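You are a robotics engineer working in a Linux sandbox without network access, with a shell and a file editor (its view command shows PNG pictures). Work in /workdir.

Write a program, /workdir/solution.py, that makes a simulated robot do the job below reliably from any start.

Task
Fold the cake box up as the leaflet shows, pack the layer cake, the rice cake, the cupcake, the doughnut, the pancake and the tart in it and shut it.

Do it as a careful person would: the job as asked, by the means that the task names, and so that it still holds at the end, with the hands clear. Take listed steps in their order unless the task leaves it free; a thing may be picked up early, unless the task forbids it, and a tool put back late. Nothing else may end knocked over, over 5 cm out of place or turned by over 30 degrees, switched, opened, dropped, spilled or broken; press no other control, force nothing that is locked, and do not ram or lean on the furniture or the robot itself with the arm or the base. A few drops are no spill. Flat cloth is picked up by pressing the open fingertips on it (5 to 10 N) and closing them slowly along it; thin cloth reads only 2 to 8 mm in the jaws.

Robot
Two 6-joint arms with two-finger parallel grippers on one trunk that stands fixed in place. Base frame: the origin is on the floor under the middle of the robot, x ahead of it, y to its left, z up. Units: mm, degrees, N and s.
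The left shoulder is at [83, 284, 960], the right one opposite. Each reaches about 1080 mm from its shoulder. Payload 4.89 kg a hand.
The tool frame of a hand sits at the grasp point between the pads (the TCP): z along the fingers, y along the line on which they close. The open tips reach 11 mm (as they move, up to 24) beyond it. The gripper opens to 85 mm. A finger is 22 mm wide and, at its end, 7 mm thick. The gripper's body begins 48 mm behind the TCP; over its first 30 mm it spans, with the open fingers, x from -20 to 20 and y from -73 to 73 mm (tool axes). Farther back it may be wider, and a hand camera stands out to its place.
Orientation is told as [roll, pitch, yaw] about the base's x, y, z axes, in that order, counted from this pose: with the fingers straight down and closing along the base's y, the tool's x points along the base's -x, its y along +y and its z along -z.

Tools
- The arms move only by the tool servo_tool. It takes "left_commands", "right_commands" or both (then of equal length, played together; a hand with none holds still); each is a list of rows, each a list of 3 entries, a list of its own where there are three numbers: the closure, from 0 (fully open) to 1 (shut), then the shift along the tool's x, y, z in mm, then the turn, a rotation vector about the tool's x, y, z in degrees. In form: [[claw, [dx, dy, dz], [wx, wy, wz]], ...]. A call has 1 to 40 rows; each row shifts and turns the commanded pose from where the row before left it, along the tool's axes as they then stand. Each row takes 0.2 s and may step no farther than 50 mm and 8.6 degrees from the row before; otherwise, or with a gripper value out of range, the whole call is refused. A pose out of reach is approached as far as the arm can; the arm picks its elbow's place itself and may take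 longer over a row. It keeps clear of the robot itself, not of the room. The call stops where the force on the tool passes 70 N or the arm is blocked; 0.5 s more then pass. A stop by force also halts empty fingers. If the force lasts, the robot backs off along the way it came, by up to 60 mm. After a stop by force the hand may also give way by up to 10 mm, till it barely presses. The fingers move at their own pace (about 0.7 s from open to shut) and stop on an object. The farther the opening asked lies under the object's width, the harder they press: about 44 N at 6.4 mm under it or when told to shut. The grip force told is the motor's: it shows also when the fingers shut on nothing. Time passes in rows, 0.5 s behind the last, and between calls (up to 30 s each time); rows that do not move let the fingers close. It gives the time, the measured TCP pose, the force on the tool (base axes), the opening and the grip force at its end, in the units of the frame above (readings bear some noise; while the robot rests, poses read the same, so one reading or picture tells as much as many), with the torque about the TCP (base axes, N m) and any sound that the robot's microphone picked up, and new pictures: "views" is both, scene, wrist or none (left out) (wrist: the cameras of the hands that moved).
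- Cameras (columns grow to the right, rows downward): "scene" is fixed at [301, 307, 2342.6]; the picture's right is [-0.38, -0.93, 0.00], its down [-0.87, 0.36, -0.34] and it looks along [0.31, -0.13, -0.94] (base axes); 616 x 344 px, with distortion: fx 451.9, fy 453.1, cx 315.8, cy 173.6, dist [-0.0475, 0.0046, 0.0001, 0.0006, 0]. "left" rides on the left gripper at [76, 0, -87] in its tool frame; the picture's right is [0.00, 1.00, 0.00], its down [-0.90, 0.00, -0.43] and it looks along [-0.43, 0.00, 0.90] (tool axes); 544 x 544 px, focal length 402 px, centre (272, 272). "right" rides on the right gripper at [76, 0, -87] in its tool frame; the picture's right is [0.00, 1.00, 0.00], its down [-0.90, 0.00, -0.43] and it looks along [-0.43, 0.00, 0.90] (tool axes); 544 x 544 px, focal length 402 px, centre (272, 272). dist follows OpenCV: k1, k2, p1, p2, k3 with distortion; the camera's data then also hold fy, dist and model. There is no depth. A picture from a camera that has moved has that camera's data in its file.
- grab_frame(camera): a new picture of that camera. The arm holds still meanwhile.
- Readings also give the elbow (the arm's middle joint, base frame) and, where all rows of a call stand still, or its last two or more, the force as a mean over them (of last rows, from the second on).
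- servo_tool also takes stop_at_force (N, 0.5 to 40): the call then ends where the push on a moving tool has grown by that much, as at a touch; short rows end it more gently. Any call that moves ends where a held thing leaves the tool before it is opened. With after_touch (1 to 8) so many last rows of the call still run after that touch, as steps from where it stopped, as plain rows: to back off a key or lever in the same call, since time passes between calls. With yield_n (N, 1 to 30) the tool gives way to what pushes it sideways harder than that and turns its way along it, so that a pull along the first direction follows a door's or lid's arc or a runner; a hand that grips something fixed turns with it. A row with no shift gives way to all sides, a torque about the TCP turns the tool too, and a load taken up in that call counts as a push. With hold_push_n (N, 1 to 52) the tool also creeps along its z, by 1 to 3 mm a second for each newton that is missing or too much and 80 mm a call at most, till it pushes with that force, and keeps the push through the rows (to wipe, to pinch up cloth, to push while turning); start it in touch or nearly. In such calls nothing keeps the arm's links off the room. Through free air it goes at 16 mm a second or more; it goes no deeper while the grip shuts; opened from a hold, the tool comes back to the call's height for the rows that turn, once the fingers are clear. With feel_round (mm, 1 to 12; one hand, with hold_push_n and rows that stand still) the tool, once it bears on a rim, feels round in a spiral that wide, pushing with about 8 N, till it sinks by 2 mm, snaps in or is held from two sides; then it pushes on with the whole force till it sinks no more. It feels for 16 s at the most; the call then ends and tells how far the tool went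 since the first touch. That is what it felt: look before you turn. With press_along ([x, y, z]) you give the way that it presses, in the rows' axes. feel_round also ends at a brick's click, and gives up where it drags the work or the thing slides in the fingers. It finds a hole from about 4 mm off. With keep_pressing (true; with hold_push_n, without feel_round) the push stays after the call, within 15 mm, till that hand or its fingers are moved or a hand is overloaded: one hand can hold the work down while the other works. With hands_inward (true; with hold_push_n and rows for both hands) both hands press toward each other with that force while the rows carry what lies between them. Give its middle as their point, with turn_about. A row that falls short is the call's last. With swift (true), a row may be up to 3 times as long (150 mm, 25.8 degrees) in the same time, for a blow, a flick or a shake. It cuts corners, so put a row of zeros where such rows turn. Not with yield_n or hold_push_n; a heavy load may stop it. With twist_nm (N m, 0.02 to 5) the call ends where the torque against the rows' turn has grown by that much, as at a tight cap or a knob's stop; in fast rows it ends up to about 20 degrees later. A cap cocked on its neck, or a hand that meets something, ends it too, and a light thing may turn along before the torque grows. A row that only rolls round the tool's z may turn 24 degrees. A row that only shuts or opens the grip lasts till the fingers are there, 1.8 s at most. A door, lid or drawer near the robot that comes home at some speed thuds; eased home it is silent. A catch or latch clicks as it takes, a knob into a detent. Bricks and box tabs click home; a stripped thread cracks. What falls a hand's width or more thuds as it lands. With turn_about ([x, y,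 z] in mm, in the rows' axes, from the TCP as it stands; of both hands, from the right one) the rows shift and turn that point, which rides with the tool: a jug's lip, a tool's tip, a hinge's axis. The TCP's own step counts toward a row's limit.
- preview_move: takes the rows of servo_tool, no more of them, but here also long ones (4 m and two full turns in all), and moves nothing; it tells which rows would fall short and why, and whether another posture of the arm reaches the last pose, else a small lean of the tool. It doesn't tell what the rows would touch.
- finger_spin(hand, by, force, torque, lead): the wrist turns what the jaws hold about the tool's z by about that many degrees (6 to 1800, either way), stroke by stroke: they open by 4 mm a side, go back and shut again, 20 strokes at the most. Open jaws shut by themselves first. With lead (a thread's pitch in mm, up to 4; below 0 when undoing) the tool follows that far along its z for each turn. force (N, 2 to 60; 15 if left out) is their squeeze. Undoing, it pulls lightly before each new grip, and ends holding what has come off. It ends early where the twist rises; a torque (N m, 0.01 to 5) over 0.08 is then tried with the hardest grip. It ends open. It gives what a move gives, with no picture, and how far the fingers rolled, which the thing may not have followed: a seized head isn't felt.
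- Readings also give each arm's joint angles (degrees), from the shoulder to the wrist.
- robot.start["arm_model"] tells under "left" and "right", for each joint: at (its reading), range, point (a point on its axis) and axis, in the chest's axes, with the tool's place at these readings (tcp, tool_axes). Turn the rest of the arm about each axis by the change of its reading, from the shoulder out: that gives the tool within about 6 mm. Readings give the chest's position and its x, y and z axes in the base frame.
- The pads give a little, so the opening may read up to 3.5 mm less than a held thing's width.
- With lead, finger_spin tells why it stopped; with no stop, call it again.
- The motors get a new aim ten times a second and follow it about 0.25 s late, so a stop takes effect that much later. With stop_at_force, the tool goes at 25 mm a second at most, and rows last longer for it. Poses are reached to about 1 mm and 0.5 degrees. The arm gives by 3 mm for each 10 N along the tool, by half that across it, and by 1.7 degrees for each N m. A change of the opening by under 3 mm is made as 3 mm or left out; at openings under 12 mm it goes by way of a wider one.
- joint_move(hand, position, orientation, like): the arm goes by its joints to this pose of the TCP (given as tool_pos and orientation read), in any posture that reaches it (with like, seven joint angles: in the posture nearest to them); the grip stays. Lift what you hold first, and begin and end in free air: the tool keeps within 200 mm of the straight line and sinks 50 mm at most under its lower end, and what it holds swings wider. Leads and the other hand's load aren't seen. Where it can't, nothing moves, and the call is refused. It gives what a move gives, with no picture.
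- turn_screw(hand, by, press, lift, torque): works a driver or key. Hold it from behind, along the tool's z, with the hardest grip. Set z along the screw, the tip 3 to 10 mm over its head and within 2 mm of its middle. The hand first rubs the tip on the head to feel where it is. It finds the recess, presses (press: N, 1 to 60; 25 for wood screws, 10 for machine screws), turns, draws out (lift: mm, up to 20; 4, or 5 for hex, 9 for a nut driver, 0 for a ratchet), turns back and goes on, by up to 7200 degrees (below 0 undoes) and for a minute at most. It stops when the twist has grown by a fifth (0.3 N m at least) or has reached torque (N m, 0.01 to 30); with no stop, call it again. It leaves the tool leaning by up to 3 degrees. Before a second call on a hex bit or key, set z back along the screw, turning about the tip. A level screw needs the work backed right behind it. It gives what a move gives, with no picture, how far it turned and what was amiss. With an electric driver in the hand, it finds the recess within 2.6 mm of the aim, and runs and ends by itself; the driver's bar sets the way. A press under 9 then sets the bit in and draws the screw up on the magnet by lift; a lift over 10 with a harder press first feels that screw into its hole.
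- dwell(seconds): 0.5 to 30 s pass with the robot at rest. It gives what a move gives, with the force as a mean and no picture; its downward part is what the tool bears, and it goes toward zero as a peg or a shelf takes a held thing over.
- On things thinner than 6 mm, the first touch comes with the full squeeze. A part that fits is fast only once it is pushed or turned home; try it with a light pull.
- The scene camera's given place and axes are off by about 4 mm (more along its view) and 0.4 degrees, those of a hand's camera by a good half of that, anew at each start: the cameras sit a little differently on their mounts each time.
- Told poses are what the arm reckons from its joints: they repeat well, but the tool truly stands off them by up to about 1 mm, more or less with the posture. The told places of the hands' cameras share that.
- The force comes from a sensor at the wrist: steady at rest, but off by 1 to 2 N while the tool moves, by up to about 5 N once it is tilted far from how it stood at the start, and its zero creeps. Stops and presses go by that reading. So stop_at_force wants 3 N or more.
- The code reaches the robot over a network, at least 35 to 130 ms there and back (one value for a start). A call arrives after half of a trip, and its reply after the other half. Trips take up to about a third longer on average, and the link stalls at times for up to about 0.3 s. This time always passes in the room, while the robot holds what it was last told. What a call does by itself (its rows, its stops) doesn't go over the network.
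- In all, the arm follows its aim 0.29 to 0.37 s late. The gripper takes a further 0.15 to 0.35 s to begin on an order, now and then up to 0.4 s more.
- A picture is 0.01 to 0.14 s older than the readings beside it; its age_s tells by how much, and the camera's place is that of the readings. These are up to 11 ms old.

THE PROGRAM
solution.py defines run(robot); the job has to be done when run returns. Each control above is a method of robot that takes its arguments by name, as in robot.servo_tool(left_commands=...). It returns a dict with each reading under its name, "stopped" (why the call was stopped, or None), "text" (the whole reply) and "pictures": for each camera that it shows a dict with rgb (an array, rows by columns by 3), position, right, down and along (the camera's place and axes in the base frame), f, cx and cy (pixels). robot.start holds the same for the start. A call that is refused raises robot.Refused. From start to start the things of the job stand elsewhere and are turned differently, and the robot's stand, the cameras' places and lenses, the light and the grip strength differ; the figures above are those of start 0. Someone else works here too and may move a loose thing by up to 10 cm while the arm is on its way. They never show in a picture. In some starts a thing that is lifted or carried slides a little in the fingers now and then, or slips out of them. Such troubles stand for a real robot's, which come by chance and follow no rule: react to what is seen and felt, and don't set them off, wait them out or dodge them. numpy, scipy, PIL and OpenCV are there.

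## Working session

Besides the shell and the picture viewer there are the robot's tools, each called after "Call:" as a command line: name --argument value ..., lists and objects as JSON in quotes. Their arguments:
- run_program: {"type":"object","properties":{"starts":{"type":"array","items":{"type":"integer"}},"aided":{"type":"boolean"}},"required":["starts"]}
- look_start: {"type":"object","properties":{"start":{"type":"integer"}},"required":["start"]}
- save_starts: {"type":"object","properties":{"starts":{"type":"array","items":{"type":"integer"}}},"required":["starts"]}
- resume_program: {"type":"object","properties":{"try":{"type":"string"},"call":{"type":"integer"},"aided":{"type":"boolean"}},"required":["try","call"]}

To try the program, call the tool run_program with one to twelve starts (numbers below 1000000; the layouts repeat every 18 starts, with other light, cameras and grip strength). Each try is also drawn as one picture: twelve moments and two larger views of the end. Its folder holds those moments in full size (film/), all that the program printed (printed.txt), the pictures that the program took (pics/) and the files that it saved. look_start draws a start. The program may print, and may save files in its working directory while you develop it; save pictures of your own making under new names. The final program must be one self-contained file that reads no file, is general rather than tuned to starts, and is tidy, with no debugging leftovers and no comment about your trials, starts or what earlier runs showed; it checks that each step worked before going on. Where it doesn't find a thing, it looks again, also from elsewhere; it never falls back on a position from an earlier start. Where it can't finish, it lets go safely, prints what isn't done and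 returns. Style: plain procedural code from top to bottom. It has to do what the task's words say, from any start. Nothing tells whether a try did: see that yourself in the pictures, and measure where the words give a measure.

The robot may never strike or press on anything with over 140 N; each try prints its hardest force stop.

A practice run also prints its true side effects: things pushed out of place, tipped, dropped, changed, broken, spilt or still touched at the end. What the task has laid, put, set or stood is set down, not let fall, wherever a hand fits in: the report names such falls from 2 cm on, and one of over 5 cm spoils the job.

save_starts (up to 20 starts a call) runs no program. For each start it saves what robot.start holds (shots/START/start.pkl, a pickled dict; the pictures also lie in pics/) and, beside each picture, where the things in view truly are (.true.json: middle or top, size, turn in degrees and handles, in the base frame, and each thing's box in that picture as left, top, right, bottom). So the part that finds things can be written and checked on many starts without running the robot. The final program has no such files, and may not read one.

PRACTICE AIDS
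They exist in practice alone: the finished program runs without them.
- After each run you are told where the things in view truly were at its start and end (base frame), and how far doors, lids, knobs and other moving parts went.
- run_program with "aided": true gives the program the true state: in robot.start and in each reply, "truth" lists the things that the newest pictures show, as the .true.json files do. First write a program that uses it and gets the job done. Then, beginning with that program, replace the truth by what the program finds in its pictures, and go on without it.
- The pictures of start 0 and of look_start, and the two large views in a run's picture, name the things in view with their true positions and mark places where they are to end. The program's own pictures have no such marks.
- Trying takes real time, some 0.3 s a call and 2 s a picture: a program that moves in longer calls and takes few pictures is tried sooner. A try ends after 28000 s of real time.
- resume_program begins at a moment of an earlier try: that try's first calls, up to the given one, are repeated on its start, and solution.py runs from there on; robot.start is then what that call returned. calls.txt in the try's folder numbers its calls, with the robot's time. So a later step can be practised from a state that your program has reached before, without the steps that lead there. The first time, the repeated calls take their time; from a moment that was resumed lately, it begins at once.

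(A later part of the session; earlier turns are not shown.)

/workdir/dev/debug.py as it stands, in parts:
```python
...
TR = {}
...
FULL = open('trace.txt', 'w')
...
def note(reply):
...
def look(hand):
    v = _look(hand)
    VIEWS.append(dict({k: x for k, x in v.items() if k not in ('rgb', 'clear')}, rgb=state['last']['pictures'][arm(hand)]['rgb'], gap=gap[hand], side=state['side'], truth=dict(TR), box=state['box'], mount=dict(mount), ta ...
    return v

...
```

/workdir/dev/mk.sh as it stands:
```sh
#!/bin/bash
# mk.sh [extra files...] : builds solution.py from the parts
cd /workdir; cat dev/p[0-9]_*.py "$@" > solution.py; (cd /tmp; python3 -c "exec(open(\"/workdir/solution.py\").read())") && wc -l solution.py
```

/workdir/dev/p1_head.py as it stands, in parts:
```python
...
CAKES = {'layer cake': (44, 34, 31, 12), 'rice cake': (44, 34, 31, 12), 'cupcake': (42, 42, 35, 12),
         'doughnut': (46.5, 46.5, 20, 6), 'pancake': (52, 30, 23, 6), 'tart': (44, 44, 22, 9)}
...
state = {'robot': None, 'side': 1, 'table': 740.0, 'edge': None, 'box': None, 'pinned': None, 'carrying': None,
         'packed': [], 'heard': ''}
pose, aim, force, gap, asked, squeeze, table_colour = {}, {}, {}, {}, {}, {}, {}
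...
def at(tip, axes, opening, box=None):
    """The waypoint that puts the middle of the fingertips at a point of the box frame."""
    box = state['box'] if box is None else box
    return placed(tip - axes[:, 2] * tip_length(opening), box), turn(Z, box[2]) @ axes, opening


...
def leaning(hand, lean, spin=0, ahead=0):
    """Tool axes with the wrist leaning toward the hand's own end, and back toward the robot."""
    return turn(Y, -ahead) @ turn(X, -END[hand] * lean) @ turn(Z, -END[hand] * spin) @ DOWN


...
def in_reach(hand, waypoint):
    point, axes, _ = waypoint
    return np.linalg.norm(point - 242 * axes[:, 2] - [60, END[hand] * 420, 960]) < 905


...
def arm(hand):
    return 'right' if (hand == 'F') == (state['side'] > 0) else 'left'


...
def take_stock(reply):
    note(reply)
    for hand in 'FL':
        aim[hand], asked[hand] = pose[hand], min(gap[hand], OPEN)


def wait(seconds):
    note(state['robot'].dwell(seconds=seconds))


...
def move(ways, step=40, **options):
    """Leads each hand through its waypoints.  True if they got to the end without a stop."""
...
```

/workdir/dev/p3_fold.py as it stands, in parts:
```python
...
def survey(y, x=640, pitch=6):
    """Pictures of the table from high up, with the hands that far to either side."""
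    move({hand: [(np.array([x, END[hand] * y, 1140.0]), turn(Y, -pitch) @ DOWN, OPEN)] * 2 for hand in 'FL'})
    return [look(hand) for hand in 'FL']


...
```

View /tmp/show.png

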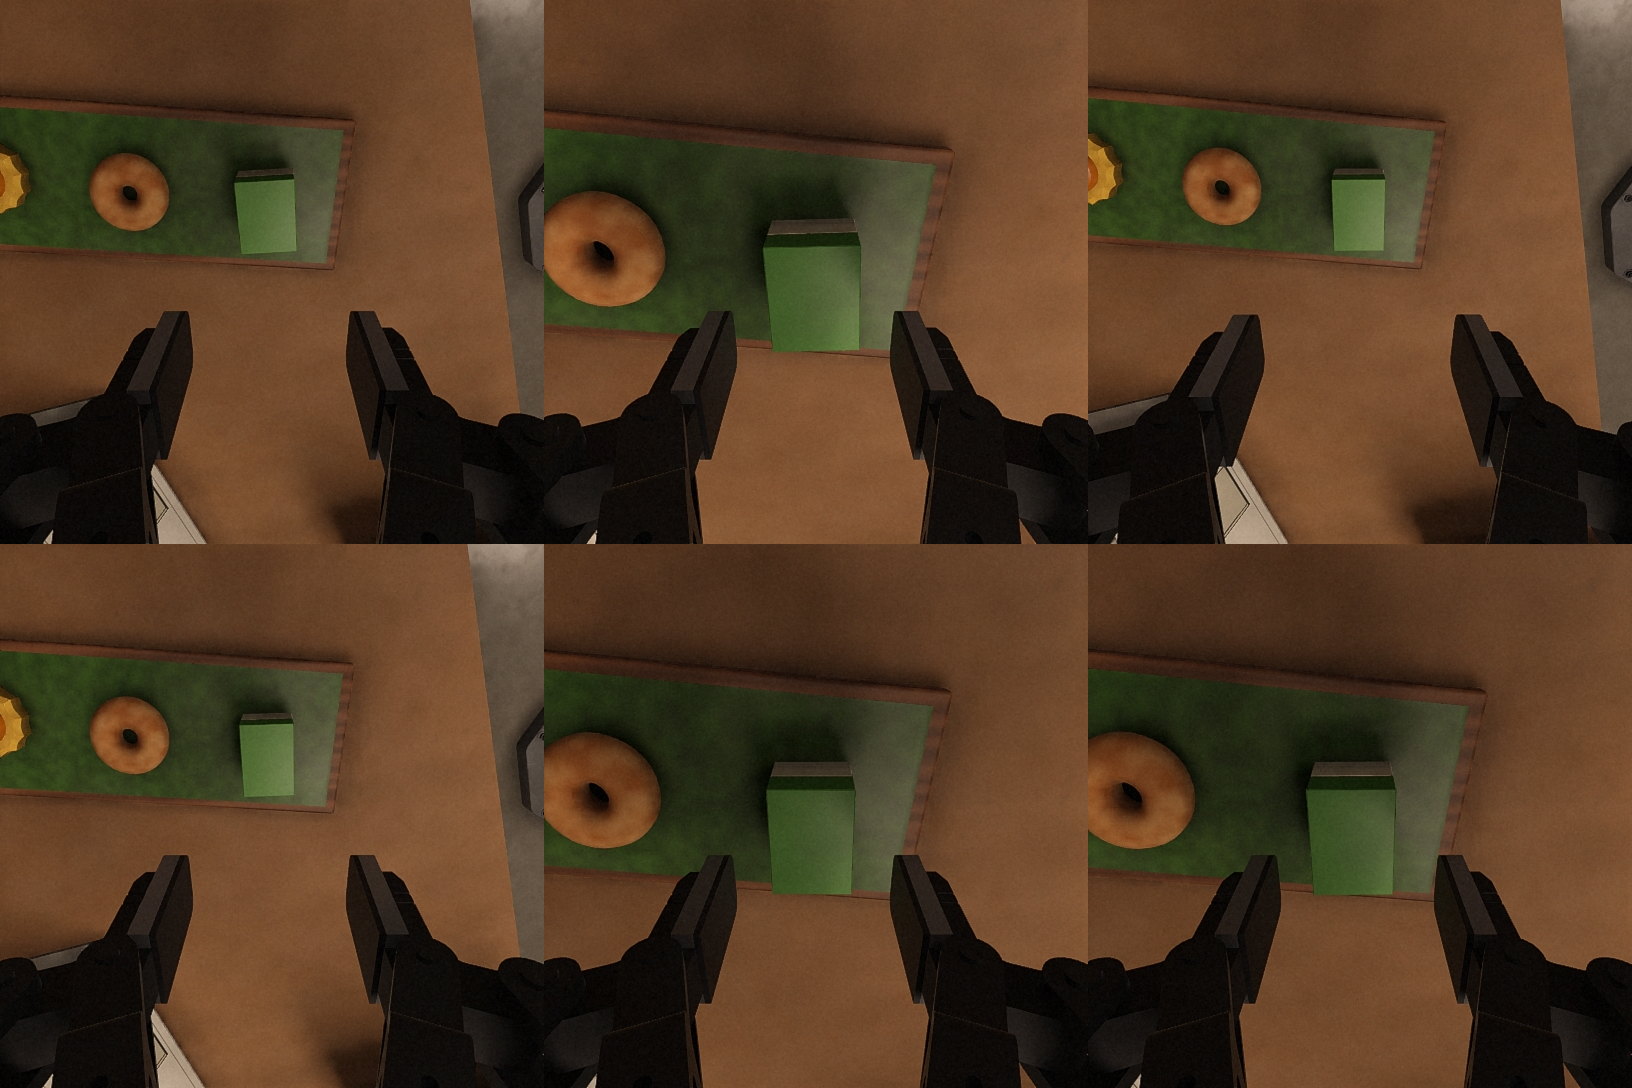

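```bash
cd /workdir && for r in runs/051_start*; do echo $r; python3 - $r <<'EOF'
import sys,re
L=[l for l in open(sys.argv[1]+'/log.txt')]
T=[l for l in open(sys.argv[1]+'/trace.txt') if l.startswith('pick #')]
out=None
rows=[]
for l in L:
    p=l.split()
    if p[2]=='pick/touch': rows.append([p[0]])
    if p[2] in('carry/pick',) :
        g=re.findall(r'g(\d+\.\d)/(-?\d+\.\d)',l)
        g=min(g,key=lambda a:float(a[0]))
        rows[-1].append('%s:%s/%s'%(p[1],*g))
for r,t in zip(rows,T): print('  ',t.split()[2][:5],t.split()[3 if t.split()[3] in 'FL' else 4],*r)
EOF
done; cat runs/050*/grip.txt 2>/dev/null | head -40; ls runs | tail -30 | tr '\n' ' '
```

```text
runs/051_start10
   layer L 222 544.0:36.1/0.1 546.6:31.6/1.0 548.4:31.6/1.1
   rice F 241 581.7:36.1/0.0 584.1:31.6/1.0 585.8:31.6/0.7
   cupca L 261 619.8:44.5/0.1 622.3:40.0/0.9 624.1:40.0/1.0
   dough F 281 655.9:48.4/0.1 658.4:44.0/1.0 660.4:44.0/1.8
   panca L 301 691.0:31.6/0.0 693.0:27.7/0.1 694.4:27.7/0.1 696.4:27.7/0.0
   panca L 320 721.0:31.6/0.2 723.4:27.7/0.1 725.3:27.7/0.0
   panca L 338 749.8:31.9/0.0 752.3:26.9/0.0 754.3:26.9/0.0
   panca L 356 778.5:31.9/0.0 781.1:26.9/0.0 783.1:26.9/0.1
   panca L 376 810.4:31.9/0.0 813.0:26.9/0.1 815.0:26.9/0.1
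runs/051_start12
   layer F 213 512.4:35.6/0.0 514.7:30.7/1.5 516.4:30.7/1.7
   rice L 232 546.2:35.6/0.1 548.1:31.7/0.0 549.1:31.7/0.3 550.8:31.7/0.1
   rice L 251 574.3:35.6/0.0 576.8:31.7/0.2 578.4:31.7/0.1
   rice L 270 603.7:35.6/0.1 606.2:31.7/0.1 607.9:31.7/0.1
   rice L 289 634.2:35.6/0.0 636.5:31.7/0.0 638.1:31.7/0.0
   rice L 307 663.3:35.6/0.0 665.6:31.7/0.1 667.3:31.7/0.1
runs/051_start13
   layer F 223 532.3:36.4/0.1 534.7:30.0/2.7 536.4:30.0/2.9
   rice L 246 570.6:45.6/0.0 572.9:41.2/0.7 574.6:41.2/0.4
   cupca F 267 607.3:44.0/0.0 609.6:39.6/1.7 611.4:39.6/0.5
   dough L 287 641.6:48.4/0.0 644.1:42.8/2.0 646.0:42.8/2.3
   panca F 306 676.9:32.5/0.0 679.4:26.4/3.1 681.3:26.4/3.7
   tart L 325 711.0:45.6/0.1 713.5:42.0/1.6 715.2:42.0/0.7
runs/051_start2
   layer F 213 515.2:36.4/0.1 517.7:31.7/0.8 519.4:31.7/1.0
   rice L 239 555.3:36.4/0.1 557.8:32.0/0.6 559.5:32.0/1.3
   cupca F 258 589.8:43.6/0.0 591.9:40.0/0.9 592.8:40.0/0.4 594.5:40.0/0.7
   dough L 284 629.2:48.8/0.0 631.7:44.5/1.1 633.6:44.5/1.4
   panca F 303 666.6:31.7/0.1 668.4:27.5/0.0 669.3:28.1/1.4 671.1:28.1/0.8
   tart L 323 699.7:46.4/0.1 702.0:41.9/0.5 703.7:41.6/0.8
runs/051_start7
   layer F 239 582.7:36.1/0.2 585.3:31.5/1.1 587.0:31.5/1.5
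   rice L 258 618.3:36.1/0.1 620.8:31.5/1.4 622.6:31.5/1.6
   cupca F 283 658.8:43.7/0.0 661.5:38.8/1.0 663.3:38.8/1.0
   dough L 302 691.9:48.3/0.0 694.5:44.1/1.5 696.4:44.1/1.1
   panca F 321 727.4:32.3/0.0 729.4:34.6/1.0 730.3:27.4/1.4 732.2:27.4/1.0
   tart L 341 762.3:46.0/0.1 764.6:41.4/1.3 766.4:41.4/0.8
runs/051_start8
   layer F 213 515.0:36.4/0.1 518.1:31.2/0.0 519.0:31.6/0.7 520.7:31.6/0.8
   rice L 234 553.0:36.0/0.0 555.5:31.6/1.4 557.2:31.6/1.0
   cupca F 253 587.9:44.4/0.0 590.4:40.0/1.5 592.4:39.2/0.1 593.3:39.2/0.0
   cupca F 272 616.2:44.4/0.1 618.7:40.0/0.4 619.6:40.0/1.0 621.3:40.0/0.3
   dough L 294 652.4:48.8/0.1 654.6:44.8/2.3 656.5:43.6/0.0
   dough L 313 680.2:48.8/0.1 682.7:44.4/1.2 684.6:44.4/1.5
   dough L 337 717.9:48.8/0.0 720.2:44.8/2.0 722.1:44.4/1.9
   panca F 356 748.4:32.0/0.0 750.9:27.6/1.3 752.8:27.6/1.2
   tart L 375 784.4:46.0/0.0 786.9:41.2/0.7 788.6:41.2/0.8
   tart L 400 818.6:46.0/0.0 820.9:41.6/1.2 822.6:41.6/1.3
layer 2.7 2 pre36.4/0.0 stops 0 0 32.0/1.3 1.8 1.0 0.8 0.8 0.8 1.4 1.0 1.1 0.7 m1.4 m1.5 m1.0 z 23.0 23.0
layer 2.7 0.5 pre34.7/0.0 stops 1 0 31.7/1.0 0.7 1.3 1.0 0.9 1.2 1.1 1.1 1.2 1.1 m0.9 m0.8 m1.1 z 23.0 24.0
layer 3.6 0.2 pre34.4/0.0 stops 1 0 31.1/0.8 0.5 0.7 0.9 0.8 0.9 0.5 0.7 1.0 0.6 m0.2 m0.8 m1.0 z 22.0 22.0
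rice  2.7 2 pre36.4/0.2 stops 0 0 31.7/0.8 1.0 1.1 0.9 1.3 0.4 0.9 0.6 1.3 0.6 m1.4 m0.8 m0.9 z 22.0 22.0
rice  2.7 0.5 pre34.7/0.0 stops 1 0 31.7/0.9 1.2 1.0 0.7 1.0 1.3 0.9 0.7 1.0 1.3 m1.3 m0.4 m0.8 z 22.0 19.0
rice  3.6 0.2 pre34.4/0.0 stops 0 0 30.8/0.7 0.7 1.0 0.9 0.9 0.5 1.0 1.4 0.7 0.8 m1.4 m0.7 m1.2 z 22.0 22.0
cupca 2.7 2 pre43.9/0.0 stops 0 0 40.0/1.1 1.4 1.6 1.0 0.9 0.6 1.2 1.9 0.9 0.9 m0.9 m0.8 m0.9 z 22.0 24.0
cupca 2.7 0.5 pre42.8/0.3 stops 0 0 39.6/1.9 1.7 1.6 1.3 1.4 1.8 1.2 1.6 1.3 0.9 m1.7 m1.6 m1.8 z 22.0 22.0
cupca 3.6 0.2 pre42.5/0.1 stops 0 0 38.9/2.8 1.3 1.2 1.7 2.1 2.1 1.8 2.1 1.7 1.6 m2.2 m1.7 m1.8 z 23.0 23.0
dough 2.7 2 pre48.8/0.1 stops 0 0 44.5/1.0 0.9 1.8 1.0 2.0 1.2 1.4 1.2 1.5 0.9 m1.4 m1.2 m1.0 z 22.0 21.0
dough 2.7 0.5 pre47.2/0.0 stops 0 1 44.5/1.7 2.3 1.5 1.6 1.6 1.6 0.1 0.0 0.1 0.0 m0.0 m0.0 m0.0 z 0.0 0.0
dough 3.6 0.2 pre46.8/0.0 stops 0 0 43.6/1.0 1.1 1.0 0.8 1.0 1.3 1.1 1.2 1.1 1.5 m0.8 m1.4 m1.4 z 22.0 22.0
panca 2.7 2 pre32.4/0.1 stops 0 0 28.1/1.6 1.1 1.1 1.6 1.1 1.3 1.4 0.8 1.2 1.3 m0.6 m1.7 m0.9 z 23.0 22.0
panca 2.7 0.5 pre30.8/0.0 stops 0 0 27.5/1.6 2.0 1.5 1.5 1.2 1.2 1.5 1.4 1.3 1.1 m1.6 m1.5 m1.1 z 22.0 22.0
panca 3.6 0.2 pre30.4/0.0 stops 0 0 27.2/1.9 1.5 1.7 1.8 1.4 1.9 1.5 1.2 1.6 1.6 m2.0 m1.9 m1.2 z 22.0 22.0
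tart 2.7 2 pre46.4/0.0 stops 1 0 41.6/1.0 1.3 0.7 0.6 0.6 1.0 1.0 1.2 0.7 0.7 m1.3 m1.0 m1.4 z 22.0 21.0
tart 2.7 0.5 pre44.5/0.1 stops 0 0 41.9/1.1 1.0 0.9 1.1 0.6 0.3 0.9 0.9 0.6 0.7 m0.3 m1.5 m0.6 z 22.0 22.0
tart 3.6 0.2 pre43.9/0.6 stops 0 0 40.9/1.3 1.1 1.2 1.3 0.9 1.6 1.5 1.6 1.0 1.4 m1.3 m1.8 m1.4 z 22.0 22.0
layer 2.7 2 pre36.4/0.0 stops 0 0 31.8/0.6 1.1 1.1 1.3 1.1 0.9 0.9 1.3 0.6 1.4 m0.8 m1.1 m1.0 z 23.0 22.0
layer 2.7 0.5 pre34.6/0.1 stops 0 0 31.5/1.2 1.4 1.4 0.4 1.8 1.4 0.8 1.3 0.8 0.9 m1.4 m1.3 m1.2 z 22.0 21.0
layer 3.6 0.2 pre34.3/0.1 stops 1 0 31.1/1.1 0.9 0.7 1.1 0.8 0.9 1.4 0.9 0.6 0.8 m1.5 m0.6 m0.9 z 23.0 23.0
rice  2.7 2 pre36.4/0.0 stops 0 0 31.8/0.9 0.8 1.2 0.8 1.2 1.2 0.9 1.3 1.5 0.9 m1.0 m1.2 m0.9 z 22.0 22.0
rice  2.7 0.5 pre34.6/0.0 stops 0 0 31.5/1.6 1.2 1.4 0.9 1.8 1.7 0.9 0.9 1.4 1.2 m1.5 m1.2 m1.1 z 22.0 22.0
rice  3.6 0.2 pre34.3/0.1 stops 0 0 31.1/1.5 1.6 1.3 1.5 1.7 1.5 1.4 1.4 1.2 1.2 m1.0 m1.5 m2.2 z 22.0 23.0
cupca 2.7 2 pre44.1/0.0 stops 0 0 39.9/1.6 0.9 1.5 1.3 1.3 1.3 0.7 1.6 1.8 1.4 m1.5 m1.2 m2.1 z 22.0 22.0
cupca 2.7 0.5 pre42.7/0.0 stops 0 0 39.5/1.5 0.9 0.6 1.3 1.1 0.8 1.2 1.2 1.5 1.5 m1.5 m0.8 m1.2 z 23.0 23.0
cupca 3.6 0.2 pre42.3/0.1 stops 0 0 38.8/1.7 1.6 1.7 1.7 1.6 1.5 1.9 2.0 2.1 1.7 m2.4 m2.1 m1.2 z 23.0 23.0
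dough 2.7 2 pre47.9/0.1 stops 1 0 44.8/1.4 1.6 1.9 2.2 1.6 2.0 1.9 1.5 1.6 2.0 m2.1 m1.6 m0.9 z 22.0 20.0
dough 2.7 0.5 pre46.5/0.1 stops 0 0 44.1/0.6 0.9 1.3 1.4 1.4 1.8 1.3 1.0 0.9 1.5 m1.6 m1.3 m1.0 z 21.0 15.0
dough 3.6 0.2 pre46.5/0.0 stops 0 0 43.8/1.5 1.2 1.1 1.3 1.0 0.8 0.9 0.9 1.0 1.3 m1.3 m1.0 m1.0 z 22.0 22.0
panca 2.7 2 pre32.5/0.1 stops 0 0 28.0/0.9 1.3 0.8 0.8 0.6 1.5 0.6 1.4 1.0 1.2 m1.0 m1.5 m0.3 z 22.0 23.0
panca 2.7 0.5 pre30.8/0.0 stops 0 0 27.6/1.5 1.6 1.0 1.2 1.1 1.2 1.5 1.0 0.9 1.4 m1.4 m0.9 m1.1 z 23.0 23.0
panca 3.6 0.2 pre30.4/0.1 stops 1 0 26.9/0.3 0.9 0.6 0.5 0.5 0.7 0.5 0.3 0.4 0.5 m0.1 m0.7 m0.4 z 24.0 24.0
tart 2.7 2 pre46.5/0.1 stops 0 0 44.1/0.0 0.3 0.8 0.2 0.7 0.7 0.4 1.0 0.8 1.0 m0.9 m0.9 m0.5 z 22.0 22.0
tart 2.7 0.5 pre44.8/0.0 stops 0 0 41.6/0.8 1.0 0.8 1.1 0.7 0.9 0.8 0.3 0.4 1.3 m1.1 m1.1 m1.4 z 22.0 21.0
tart 3.6 0.2 pre44.4/0.1 stops 0 1 41.3/0.6 1.6 0.7 1.1 0.7 2.1 1.0 0.8 1.0 1.2 m0.0 m0.1 m0.1 z 22.0 0.0
031_start0 032_start0 033_start0 034_start0 035_start0 036_start0 037_start0 038_start0 039_start0 040_start0 042_start1 043_start1 044_start1 045_start1 046_start0 046_start1 047_start0 048_start0 049_start13 049_start2 049_start6 049_start8 050_start2 050_start6 051_start10 051_start12 051_start13 051_start2 051_start7 051_start8 
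```

```bash
cd /workdir
cat > dev/exp_grip2.py <<'EOF'

def resumed(robot):
    state['robot'] = robot
    take_stock(robot.start)
    state['box'] = np.zeros(3)
    for y in (380, 520):
        survey(y, 660)
    out = open('grip.txt', 'w')
    rng = np.random.default_rng(int(abs(robot.start['left_tool_pos'][0]) * 10))
    def raw(hand, opening, n, dz=0.0):
        c = float(1 - opening / 85.3)
        t0 = state['last']['clock']
        r = note(robot.servo_tool(**{arm(hand) + '_commands': [[c, [0, 0, dz if i == 0 else 0], [0, 0, 0]] for i in range(n)]}, views='none'))
        asked[hand] = opening
        row = re.search(r'stopped in row (\d+)', r['text'])
        if r['stopped']: print('   ', r['stopped'], file=FULL)
        return '%.1f/%.1f(%.1fs%s)' % (gap[hand], squeeze[hand], r['clock'] - t0, ' STOP' + (row.group(1) if row else '') if r['stopped'] else '')
    schemes = {'A': (2, 2.7, 0), 'As': (2, 2.7, -0.3), 'B': (0.5, 2.6, 0), 'C': (3.6, 2.7, 0), 'D': (None, 2.7, 0)}
    for name in CAKES:
        t = TR[name]; c = np.array(t['centre'], float); hand = 'L' if c[1] > 0 else 'F'
        across = CAKES[name][1]
        above = lambda z, opening=across + 16: at(np.array([0, 0, z]), axes, opening, frame)
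        frame = np.array([c[0], c[1], (t['yaw'] + 90) % 180 - 90]); axes = leaning(hand, 0, 0, 0)
        if not in_reach(hand, above(85)): continue
        move({hand: [above(170)] * 2}); look(hand)
        t = TR[name]; c = np.array(t['centre'], float)
        frame = np.array([c[0], c[1] + 1, (t['yaw'] + 91.5) % 180 - 90])
        h = 10 + CAKES[name][3]
        move({hand: [above(60), above(h)]}, step=15)
        for key in [*rng.permutation(list(schemes)), *rng.permutation(list(schemes))]:
            pre, squash, dz = schemes[key]
            line = [raw(hand, across + 12, 1)]
            if pre is not None: line.append(raw(hand, across + pre, 4))
            line.append(raw(hand, across - squash, 7, dz))
            if 'STOP' in line[-1]: line.append(raw(hand, across - squash, 3))
            sq = [squeeze[hand]]
            for i in range(2):
                wait(0.5); sq.append(squeeze[hand])
            print(name[:5], key, across, *line, 'end %.1f %.2f' % (gap[hand] - across, np.mean(sq)), file=out, flush=True)
            if np.mean(sq) < 0.25: break
        raw(hand, across + 14, 3)
        take_stock(robot.dwell(seconds=0.5))
        move({hand: [above(60, across + 14), above(170)]}, step=20)
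EOF
dev/mk.sh dev/debug.py dev/exp_grip2.py
```

```text
1239 solution.py
```

Call:
run_program --starts '[10,12,13,7,3,4]' --aided true

```text
start 10: the program ran to its end; ended at 458 s after 285 calls; force stops 0; side effects: none; picture: runs/052_start10/film.png
truly, at the start (base frame, mm): cake box middle [794.0, 93.0, 741.0], turned 23.0 degrees; layer cake middle [949.0, 456.0, 765.0], turned 67.0 degrees; cake box inside top [794.0, 95.0, 743.0], turned 23.0 degrees; rice cake middle [774.0, -281.0, 765.0], turned -84.0 degrees; cupcake middle [878.0, 502.0, 767.0], turned 55.0 degrees; doughnut middle [859.0, -287.0, 760.0], turned -96.0 degrees; pancake middle [806.0, 548.0, 761.0], turned 70.0 degrees; tart middle [943.0, -293.0, 761.0], turned -81.0 degrees; cake box lid middle [713.0, 283.0, 741.0], turned to -0.0 degrees (shut 90.0, open 0.0); cake box lid flap middle [676.0, 371.0, 741.0], turned to 0.0 degrees (shut 90.0, open 0.0); cake box left lid wing middle [610.0, 243.0, 741.0], turned to 0.0 degrees (shut 90.0, open 0.0); cake box back wall middle [753.0, 191.0, 741.0], turned to -0.0 degrees (shut 90.0, open 0.0); cake box right lid wing middle [814.0, 329.0, 741.0], turned to 0.0 degrees (shut 90.0, open 0.0); cake box left back ear middle [642.0, 143.0, 741.0], turned to 0.0 degrees (shut 90.0, open 0.0); cake box right back ear middle [864.0, 237.0, 741.0], turned to 0.0 degrees (shut 90.0, open 0.0); cake box left side middle [683.0, 46.0, 741.0], turned to 0.0 degrees (shut 90.0, open 0.0)
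truly, at the end (base frame, mm): cake box middle [794.0, 93.0, 741.0], turned 23.0 degrees; layer cake middle [949.0, 456.0, 765.0], turned 68.0 degrees; cake box inside top [794.0, 95.0, 743.0], turned 23.0 degrees; rice cake middle [773.0, -281.0, 765.0], turned -82.0 degrees; cupcake middle [877.0, 502.0, 767.0], turned 55.0 degrees; doughnut middle [857.0, -286.0, 760.0], turned -94.0 degrees; pancake middle [806.0, 548.0, 761.0], turned 71.0 degrees; tart middle [942.0, -293.0, 761.0], turned -82.0 degrees; leaf board middle [858.0, -287.0, 745.0], turned -91.0 degrees; leaf board middle [878.0, 502.0, 745.0], turned 60.0 degrees; cake box right lid wing middle [814.0, 329.0, 741.0], turned to 0.0 degrees (shut 90.0, open 0.0); cake box lid flap middle [676.0, 371.0, 741.0], turned to 0.0 degrees (shut 90.0, open 0.0); cake box inner wall middle [857.0, -54.0, 741.0], turned to -0.0 degrees (shut 90.0, open 0.0); cake box wall top middle [846.0, -29.0, 741.0], turned to -0.0 degrees (shut 90.0, open 0.0); cake box lid middle [713.0, 283.0, 741.0], turned to -0.0 degrees (shut 90.0, open 0.0); cake box front wall middle [836.0, -4.0, 741.0], turned to -0.0 degrees (shut 90.0, open 0.0)
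truly, parts that move: cake box lid turns from 90 (shut) to 0 (open) degrees: -0 at the start, -0 to -0 on the way, -0 at the end; cake box lid flap turns from 90 (shut) to 0 (open) degrees: 0 at the start, 0 to 0 on the way, 0 at the end; cake box left lid wing turns from 90 (shut) to 0 (open) degrees: 0 at the start, 0 to 0 on the way, 0 at the end; cake box back wall turns from 90 (shut) to 0 (open) degrees: -0 at the start, -0 to -0 on the way, -0 at the end; cake box right lid wing turns from 90 (shut) to 0 (open) degrees: 0 at the start, 0 to 0 on the way, 0 at the end; cake box left back ear turns from 90 (shut) to 0 (open) degrees: 0 at the start, 0 to 0 on the way, 0 at the end; cake box right back ear turns from 90 (shut) to 0 (open) degrees: 0 at the start, 0 to 0 on the way, 0 at the end; cake box left side turns from 90 (shut) to 0 (open) degrees: 0 at the start, 0 to 0 on the way, 0 at the end

start 12: the program ran to its end; ended at 404 s after 263 calls; force stops 0; side effects: kuih rice broken; picture: runs/052_start12/film.png
truly, at the start (base frame, mm): cake box middle [768.0, 37.0, 741.0], turned -179.0 degrees; layer cake middle [779.0, 330.0, 765.0], turned -80.0 degrees; cake box inside top [769.0, 36.0, 743.0], turned -179.0 degrees; rice cake middle [744.0, -498.0, 765.0], turned -107.0 degrees; cupcake middle [864.0, 330.0, 767.0], turned -92.0 degrees; doughnut middle [820.0, -536.0, 760.0], turned -119.0 degrees; pancake middle [950.0, 330.0, 761.0], turned -77.0 degrees; tart middle [897.0, -573.0, 761.0], turned -104.0 degrees; cake box right front ear middle [645.0, 142.0, 741.0], turned to -0.0 degrees (shut 90.0, open 0.0); cake box wall top middle [765.0, 171.0, 741.0], turned to -0.0 degrees (shut 90.0, open 0.0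); cake box front wall middle [766.0, 143.0, 741.0], turned to -0.0 degrees (shut 90.0, open 0.0); cake box inner wall middle [765.0, 197.0, 741.0], turned to 0.0 degrees (shut 90.0, open 0.0); cake box right side middle [648.0, 35.0, 741.0], turned to 0.0 degrees (shut 90.0, open 0.0); cake box lid flap middle [776.0, -265.0, 741.0], turned to 0.0 degrees (shut 90.0, open 0.0); cake box right back ear middle [651.0, -71.0, 741.0], turned to 0.0 degrees (shut 90.0, open 0.0); cake box left front ear middle [886.0, 148.0, 741.0], turned to -0.0 degrees (shut 90.0, open 0.0)
truly, at the end (base frame, mm): cake box middle [768.0, 37.0, 741.0], turned -179.0 degrees; layer cake middle [779.0, 330.0, 765.0], turned -79.0 degrees; rice cake middle [744.0, -498.0, 765.0], turned -105.0 degrees; cupcake middle [864.0, 330.0, 767.0], turned -93.0 degrees; doughnut middle [820.0, -536.0, 760.0], turned -118.0 degrees; pancake middle [949.0, 329.0, 761.0], turned -76.0 degrees; tart middle [897.0, -573.0, 761.0], turned -104.0 degrees; leaf board middle [820.0, -536.0, 745.0], turned -114.0 degrees; leaf board middle [864.0, 330.0, 745.0], turned -87.0 degrees; market basket middle [1150.0, 370.0, 795.0], turned -95.0 degrees; cake box left front ear middle [886.0, 148.0, 741.0], turned to -0.0 degrees (shut 90.0, open 0.0); cake box inner wall middle [765.0, 197.0, 741.0], turned to 0.0 degrees (shut 90.0, open 0.0); cake box wall top middle [765.0, 171.0, 741.0], turned to -0.0 degrees (shut 90.0, open 0.0); cake box front wall middle [766.0, 143.0, 741.0], turned to -0.0 degrees (shut 90.0, open 0.0); cake box left side middle [889.0, 40.0, 741.0], turned to 0.0 degrees (shut 90.0, open 0.0); cake box lid flap middle [776.0, -265.0, 741.0], turned to 0.0 degrees (shut 90.0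, open 0.0)
truly, parts that move: cake box right front ear turns from 90 (shut) to 0 (open) degrees: -0 at the start, -0 to -0 on the way, -0 at the end; cake box wall top turns from 90 (shut) to 0 (open) degrees: -0 at the start, -0 to -0 on the way, -0 at the end; cake box front wall turns from 90 (shut) to 0 (open) degrees: -0 at the start, -0 to -0 on the way, -0 at the end; cake box inner wall turns from 90 (shut) to 0 (open) degrees: 0 at the start, 0 to 0 on the way, 0 at the end; cake box right side turns from 90 (shut) to 0 (open) degrees: 0 at the start, 0 to 0 on the way, 0 at the end; cake box lid flap turns from 90 (shut) to 0 (open) degrees: 0 at the start, 0 to 0 on the way, 0 at the end; cake box right back ear turns from 90 (shut) to 0 (open) degrees: 0 at the start, 0 to 0 on the way, 0 at the end; cake box left front ear turns from 90 (shut) to 0 (open) degrees: -0 at the start, -0 to -0 on the way, -0 at the end

start 13: the program ran to its end; ended at 279 s after 184 calls; force stops 0; side effects: none; picture: runs/052_start13/film.png
truly, at the start (base frame, mm): cake box middle [810.0, -118.0, 741.0], turned 175.0 degrees; layer cake middle [727.0, 442.0, 765.0], turned -142.0 degrees; cake box inside top [810.0, -119.0, 743.0], turned 175.0 degrees; rice cake middle [1038.0, -536.0, 765.0], turned 120.0 degrees; cupcake middle [768.0, 367.0, 767.0], turned -154.0 degrees; doughnut middle [959.0, -566.0, 760.0], turned 108.0 degrees; pancake middle [808.0, 292.0, 761.0], turned -139.0 degrees; tart middle [879.0, -596.0, 761.0], turned 123.0 degrees; cake box right lid wing middle [681.0, -316.0, 741.0], turned to 0.0 degrees (shut 90.0, open 0.0); cake box right back ear middle [680.0, -211.0, 741.0], turned to 0.0 degrees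 (shut 90.0, open 0.0); leaf board middle [768.0, 367.0, 745.0], turned -149.0 degrees; cake box lid flap middle [782.0, -419.0, 741.0], turned to 0.0 degrees (shut 90.0, open 0.0); cake box lid middle [791.0, -323.0, 741.0], turned to 0.0 degrees (shut 90.0, open 0.0); cake box back wall middle [800.0, -223.0, 741.0], turned to -0.0 degrees (shut 90.0, open 0.0); cake box right side middle [690.0, -107.0, 741.0], turned to 0.0 degrees (shut 90.0, open 0.0); cake box right front ear middle [700.0, 0.0, 741.0], turned to -0.0 degrees (shut 90.0, open 0.0)
truly, at the end (base frame, mm): cake box middle [810.0, -118.0, 741.0], turned 175.0 degrees; layer cake middle [727.0, 443.0, 765.0], turned -140.0 degrees; cake box inside top [810.0, -119.0, 743.0], turned 175.0 degrees; rice cake middle [1038.0, -536.0, 765.0], turned 120.0 degrees; cupcake middle [767.0, 367.0, 767.0], turned -154.0 degrees; doughnut middle [959.0, -566.0, 760.0], turned 108.0 degrees; pancake middle [807.0, 292.0, 761.0], turned -137.0 degrees; tart middle [880.0, -595.0, 761.0], turned 123.0 degrees; leaf board middle [959.0, -566.0, 745.0], turned 113.0 degrees; leaf board middle [767.0, 367.0, 745.0], turned -149.0 degrees; cake box lid flap middle [782.0, -419.0, 741.0], turned to 0.0 degrees (shut 90.0, open 0.0); cake box inner wall middle [825.0, 42.0, 741.0], turned to 0.0 degrees (shut 90.0, open 0.0); cake box left lid wing middle [901.0, -336.0, 741.0], turned to 0.0 degrees (shut 90.0, open 0.0); cake box wall top middle [822.0, 15.0, 741.0], turned to -0.0 degrees (shut 90.0, open 0.0); cake box lid middle [791.0, -323.0, 741.0], turned to 0.0 degrees (shut 90.0, open 0.0); cake box front wall middle [820.0, -12.0, 741.0], turned to -0.0 degrees (shut 90.0, open 0.0)
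truly, parts that move: cake box right lid wing turns from 90 (shut) to 0 (open) degrees: 0 at the start, 0 to 0 on the way, 0 at the end; cake box right back ear turns from 90 (shut) to 0 (open) degrees: 0 at the start, 0 to 0 on the way, 0 at the end; cake box lid flap turns from 90 (shut) to 0 (open) degrees: 0 at the start, 0 to 0 on the way, 0 at the end; cake box lid turns from 90 (shut) to 0 (open) degrees: 0 at the start, 0 to 0 on the way, 0 at the end; cake box back wall turns from 90 (shut) to 0 (open) degrees: -0 at the start, -0 to -0 on the way, -0 at the end; cake box right side turns from 90 (shut) to 0 (open) degrees: 0 at the start, 0 to 0 on the way, 0 at the end; cake box right front ear turns from 90 (shut) to 0 (open) degrees: -0 at the start, -0 to -0 on the way, -0 at the end; cake box inner wall turns from 90 (shut) to 0 (open) degrees: 0 at the start, 0 to 0 on the way, 0 at the end

start 7: the program ran to its end; ended at 451 s after 291 calls; force stops 0; side effects: none; picture: runs/052_start7/film.png
truly, at the start (base frame, mm): cake box middle [763.0, 57.0, 741.0], turned -159.0 degrees; layer cake middle [757.0, 322.0, 765.0], turned 11.0 degrees; cake box inside top [764.0, 56.0, 743.0], turned -159.0 degrees; rice cake middle [911.0, -385.0, 765.0], turned 157.0 degrees; cupcake middle [755.0, 407.0, 767.0], turned -1.0 degrees; doughnut middle [864.0, -457.0, 760.0], turned 145.0 degrees; pancake middle [752.0, 493.0, 761.0], turned 14.0 degrees; tart middle [818.0, -528.0, 761.0], turned 160.0 degrees; leaf board middle [755.0, 407.0, 745.0], turned 4.0 degrees; cake box inner wall middle [706.0, 207.0, 741.0], turned to 0.0 degrees (shut 90.0, open 0.0); cake box wall top middle [716.0, 182.0, 741.0], turned to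 -0.0 degrees (shut 90.0, open 0.0); cake box front wall middle [725.0, 156.0, 741.0], turned to -0.0 degrees (shut 90.0, open 0.0); cake box left front ear middle [837.0, 200.0, 741.0], turned to -0.0 degrees (shut 90.0, open 0.0); cake box right front ear middle [612.0, 114.0, 741.0], turned to -0.0 degrees (shut 90.0, open 0.0); cake box right lid wing middle [735.0, -178.0, 741.0], turned to 0.0 degrees (shut 90.0, open 0.0); cake box right back ear middle [688.0, -84.0, 741.0], turned to 0.0 degrees (shut 90.0, open 0.0)
truly, at the end (base frame, mm): cake box middle [763.0, 57.0, 741.0], turned -159.0 degrees; layer cake middle [757.0, 323.0, 765.0], turned 12.0 degrees; cake box inside top [764.0, 56.0, 743.0], turned -159.0 degrees; rice cake middle [911.0, -384.0, 765.0], turned 158.0 degrees; cupcake middle [754.0, 408.0, 767.0], turned -1.0 degrees; doughnut middle [865.0, -456.0, 760.0], turned 146.0 degrees; pancake middle [752.0, 494.0, 761.0], turned 15.0 degrees; tart middle [818.0, -527.0, 761.0], turned 159.0 degrees; leaf board middle [864.0, -457.0, 745.0], turned 150.0 degrees; leaf board middle [754.0, 407.0, 745.0], turned 4.0 degrees; cake box inner wall middle [706.0, 207.0, 741.0], turned to 0.0 degrees (shut 90.0, open 0.0); cake box lid flap middle [871.0, -225.0, 741.0], turned to 0.0 degrees (shut 90.0, open 0.0); cake box left front ear middle [837.0, 200.0, 741.0], turned to -0.0 degrees (shut 90.0, open 0.0); cake box wall top middle [716.0, 182.0, 741.0], turned to -0.0 degrees (shut 90.0, open 0.0); cake box front wall middle [725.0, 156.0, 741.0], turned to -0.0 degrees (shut 90.0, open 0.0); cake box right lid wing middle [735.0, -178.0, 741.0], turned to 0.0 degrees (shut 90.0, open 0.0)
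truly, parts that move: cake box inner wall turns from 90 (shut) to 0 (open) degrees: 0 at the start, 0 to 0 on the way, 0 at the end; cake box wall top turns from 90 (shut) to 0 (open) degrees: -0 at the start, -0 to -0 on the way, -0 at the end; cake box front wall turns from 90 (shut) to 0 (open) degrees: -0 at the start, -0 to -0 on the way, -0 at the end; cake box left front ear turns from 90 (shut) to 0 (open) degrees: -0 at the start, -0 to -0 on the way, -0 at the end; cake box right front ear turns from 90 (shut) to 0 (open) degrees: -0 at the start, -0 to -0 on the way, -0 at the end; cake box right lid wing turns from 90 (shut) to 0 (open) degrees: 0 at the start, 0 to 0 on the way, 0 at the end; cake box right back ear turns from 90 (shut) to 0 (open) degrees: 0 at the start, 0 to 0 on the way, 0 at the end; cake box left side turns from 90 (shut) to 0 (open) degrees: 0 at the start, 0 to 0 on the way, 0 at the end

start 3: the program ran to its end; ended at 460 s after 285 calls; force stops 0; side effects: none; picture: runs/052_start3/film.png
truly, at the start (base frame, mm): cake box middle [738.0, -48.0, 741.0], turned 176.0 degrees; layer cake middle [772.0, 440.0, 765.0], turned -129.0 degrees; cake box inside top [738.0, -50.0, 743.0], turned 176.0 degrees; rice cake middle [963.0, -575.0, 765.0], turned 41.0 degrees; cupcake middle [828.0, 376.0, 767.0], turned -141.0 degrees; doughnut middle [918.0, -502.0, 760.0], turned 29.0 degrees; pancake middle [885.0, 312.0, 761.0], turned -126.0 degrees; tart middle [874.0, -430.0, 761.0], turned 44.0 degrees; cake box right lid wing middle [614.0, -249.0, 741.0], turned to 0.0 degrees (shut 90.0, open 0.0); cake box right back ear middle [611.0, -144.0, 741.0], turned to 0.0 degrees (shut 90.0, open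 0.0); cake box right front ear middle [625.0, 68.0, 741.0], turned to -0.0 degrees (shut 90.0, open 0.0); cake box inner wall middle [749.0, 112.0, 741.0], turned to 0.0 degrees (shut 90.0, open 0.0); cake box wall top middle [747.0, 85.0, 741.0], turned to -0.0 degrees (shut 90.0, open 0.0); cake box front wall middle [745.0, 58.0, 741.0], turned to -0.0 degrees (shut 90.0, open 0.0); cake box right side middle [618.0, -39.0, 741.0], turned to 0.0 degrees (shut 90.0, open 0.0); cake box lid middle [724.0, -254.0, 741.0], turned to 0.0 degrees (shut 90.0, open 0.0)
truly, at the end (base frame, mm): cake box middle [738.0, -48.0, 741.0], turned 176.0 degrees; layer cake middle [771.0, 440.0, 765.0], turned -127.0 degrees; cake box inside top [738.0, -50.0, 743.0], turned 176.0 degrees; rice cake middle [963.0, -575.0, 765.0], turned 41.0 degrees; cupcake middle [828.0, 376.0, 767.0], turned -141.0 degrees; doughnut middle [918.0, -502.0, 760.0], turned 30.0 degrees; pancake middle [885.0, 311.0, 761.0], turned -125.0 degrees; tart middle [873.0, -430.0, 761.0], turned 44.0 degrees; leaf board middle [918.0, -502.0, 745.0], turned 34.0 degrees; leaf board middle [828.0, 376.0, 745.0], turned -136.0 degrees; cake box left lid wing middle [834.0, -264.0, 741.0], turned to 0.0 degrees (shut 90.0, open 0.0); cake box lid flap middle [717.0, -349.0, 741.0], turned to 0.0 degrees (shut 90.0, open 0.0); cake box lid middle [724.0, -254.0, 741.0], turned to 0.0 degrees (shut 90.0, open 0.0); cake box inner wall middle [749.0, 112.0, 741.0], turned to 0.0 degrees (shut 90.0, open 0.0); cake box left front ear middle [866.0, 51.0, 741.0], turned to -0.0 degrees (shut 90.0, open 0.0); market basket middle [1150.0, 420.0, 795.0], turned -95.0 degrees
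truly, parts that move: cake box right lid wing turns from 90 (shut) to 0 (open) degrees: 0 at the start, 0 to 0 on the way, 0 at the end; cake box right back ear turns from 90 (shut) to 0 (open) degrees: 0 at the start, 0 to 0 on the way, 0 at the end; cake box right front ear turns from 90 (shut) to 0 (open) degrees: -0 at the start, -0 to -0 on the way, -0 at the end; cake box inner wall turns from 90 (shut) to 0 (open) degrees: 0 at the start, 0 to 0 on the way, 0 at the end; cake box wall top turns from 90 (shut) to 0 (open) degrees: -0 at the start, -0 to -0 on the way, -0 at the end; cake box front wall turns from 90 (shut) to 0 (open) degrees: -0 at the start, -0 to -0 on the way, -0 at the end; cake box right side turns from 90 (shut) to 0 (open) degrees: 0 at the start, 0 to 0 on the way, 0 at the end; cake box lid turns from 90 (shut) to 0 (open) degrees: 0 at the start, 0 to 0 on the way, 0 at the end

start 4: the program ran to its end; ended at 520 s after 350 calls; force stops 0; side effects: none; picture: runs/052_start4/film.png
truly, at the start (base frame, mm): cake box middle [738.0, 53.0, 741.0], turned 171.0 degrees; layer cake middle [756.0, 562.0, 765.0], turned -133.0 degrees; cake box inside top [737.0, 51.0, 743.0], turned 171.0 degrees; rice cake middle [827.0, -518.0, 765.0], turned 7.0 degrees; cupcake middle [807.0, 494.0, 767.0], turned -145.0 degrees; doughnut middle [831.0, -433.0, 760.0], turned -5.0 degrees; pancake middle [858.0, 426.0, 761.0], turned -130.0 degrees; tart middle [834.0, -348.0, 761.0], turned 10.0 degrees; cake box right front ear middle [635.0, 177.0, 741.0], turned to -0.0 degrees (shut 90.0, open 0.0); cake box right lid wing middle [596.0, -137.0, 741.0], turned to 0.0 degrees (shut 90.0, open 0.0); cake box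 lid flap middle [690.0, -246.0, 741.0], turned to 0.0 degrees (shut 90.0, open 0.0); cake box inner wall middle [763.0, 211.0, 741.0], turned to -0.0 degrees (shut 90.0, open 0.0); cake box wall top middle [758.0, 184.0, 741.0], turned to -0.0 degrees (shut 90.0, open 0.0); cake box lid middle [705.0, -151.0, 741.0], turned to -0.0 degrees (shut 90.0, open 0.0); cake box front wall middle [754.0, 157.0, 741.0], turned to -0.0 degrees (shut 90.0, open 0.0); cake box right side middle [619.0, 71.0, 741.0], turned to 0.0 degrees (shut 90.0, open 0.0)
truly, at the end (base frame, mm): cake box middle [738.0, 53.0, 741.0], turned 171.0 degrees; layer cake middle [755.0, 563.0, 765.0], turned -131.0 degrees; cake box inside top [737.0, 51.0, 743.0], turned 171.0 degrees; rice cake middle [827.0, -517.0, 765.0], turned 9.0 degrees; cupcake middle [807.0, 494.0, 767.0], turned -146.0 degrees; doughnut middle [831.0, -432.0, 760.0], turned -3.0 degrees; pancake middle [857.0, 426.0, 761.0], turned -128.0 degrees; tart middle [835.0, -347.0, 761.0], turned 10.0 degrees; leaf board middle [831.0, -433.0, 745.0], turned 0.0 degrees; leaf board middle [807.0, 494.0, 745.0], turned -140.0 degrees; cake box lid flap middle [690.0, -246.0, 741.0], turned to 0.0 degrees (shut 90.0, open 0.0); cake box left lid wing middle [814.0, -172.0, 741.0], turned to 0.0 degrees (shut 90.0, open 0.0); cake box lid middle [705.0, -151.0, 741.0], turned to -0.0 degrees (shut 90.0, open 0.0); cake box inner wall middle [763.0, 211.0, 741.0], turned to -0.0 degrees (shut 90.0, open 0.0); cake box wall top middle [758.0, 184.0, 741.0], turned to -0.0 degrees (shut 90.0, open 0.0); market basket middle [1150.0, 470.0, 795.0], turned -95.0 degrees
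truly, parts that move: cake box right front ear turns from 90 (shut) to 0 (open) degrees: -0 at the start, -0 to -0 on the way, -0 at the end; cake box right lid wing turns from 90 (shut) to 0 (open) degrees: 0 at the start, 0 to 0 on the way, 0 at the end; cake box lid flap turns from 90 (shut) to 0 (open) degrees: 0 at the start, 0 to 0 on the way, 0 at the end; cake box inner wall turns from 90 (shut) to 0 (open) degrees: -0 at the start, -0 to -0 on the way, -0 at the end; cake box wall top turns from 90 (shut) to 0 (open) degrees: -0 at the start, -0 to -0 on the way, -0 at the end; cake box lid turns from 90 (shut) to 0 (open) degrees: -0 at the start, -0 to -0 on the way, -0 at the end; cake box front wall turns from 90 (shut) to 0 (open) degrees: -0 at the start, -0 to -0 on the way, -0 at the end; cake box right side turns from 90 (shut) to 0 (open) degrees: 0 at the start, 0 to 0 on the way, 0 at the end
```

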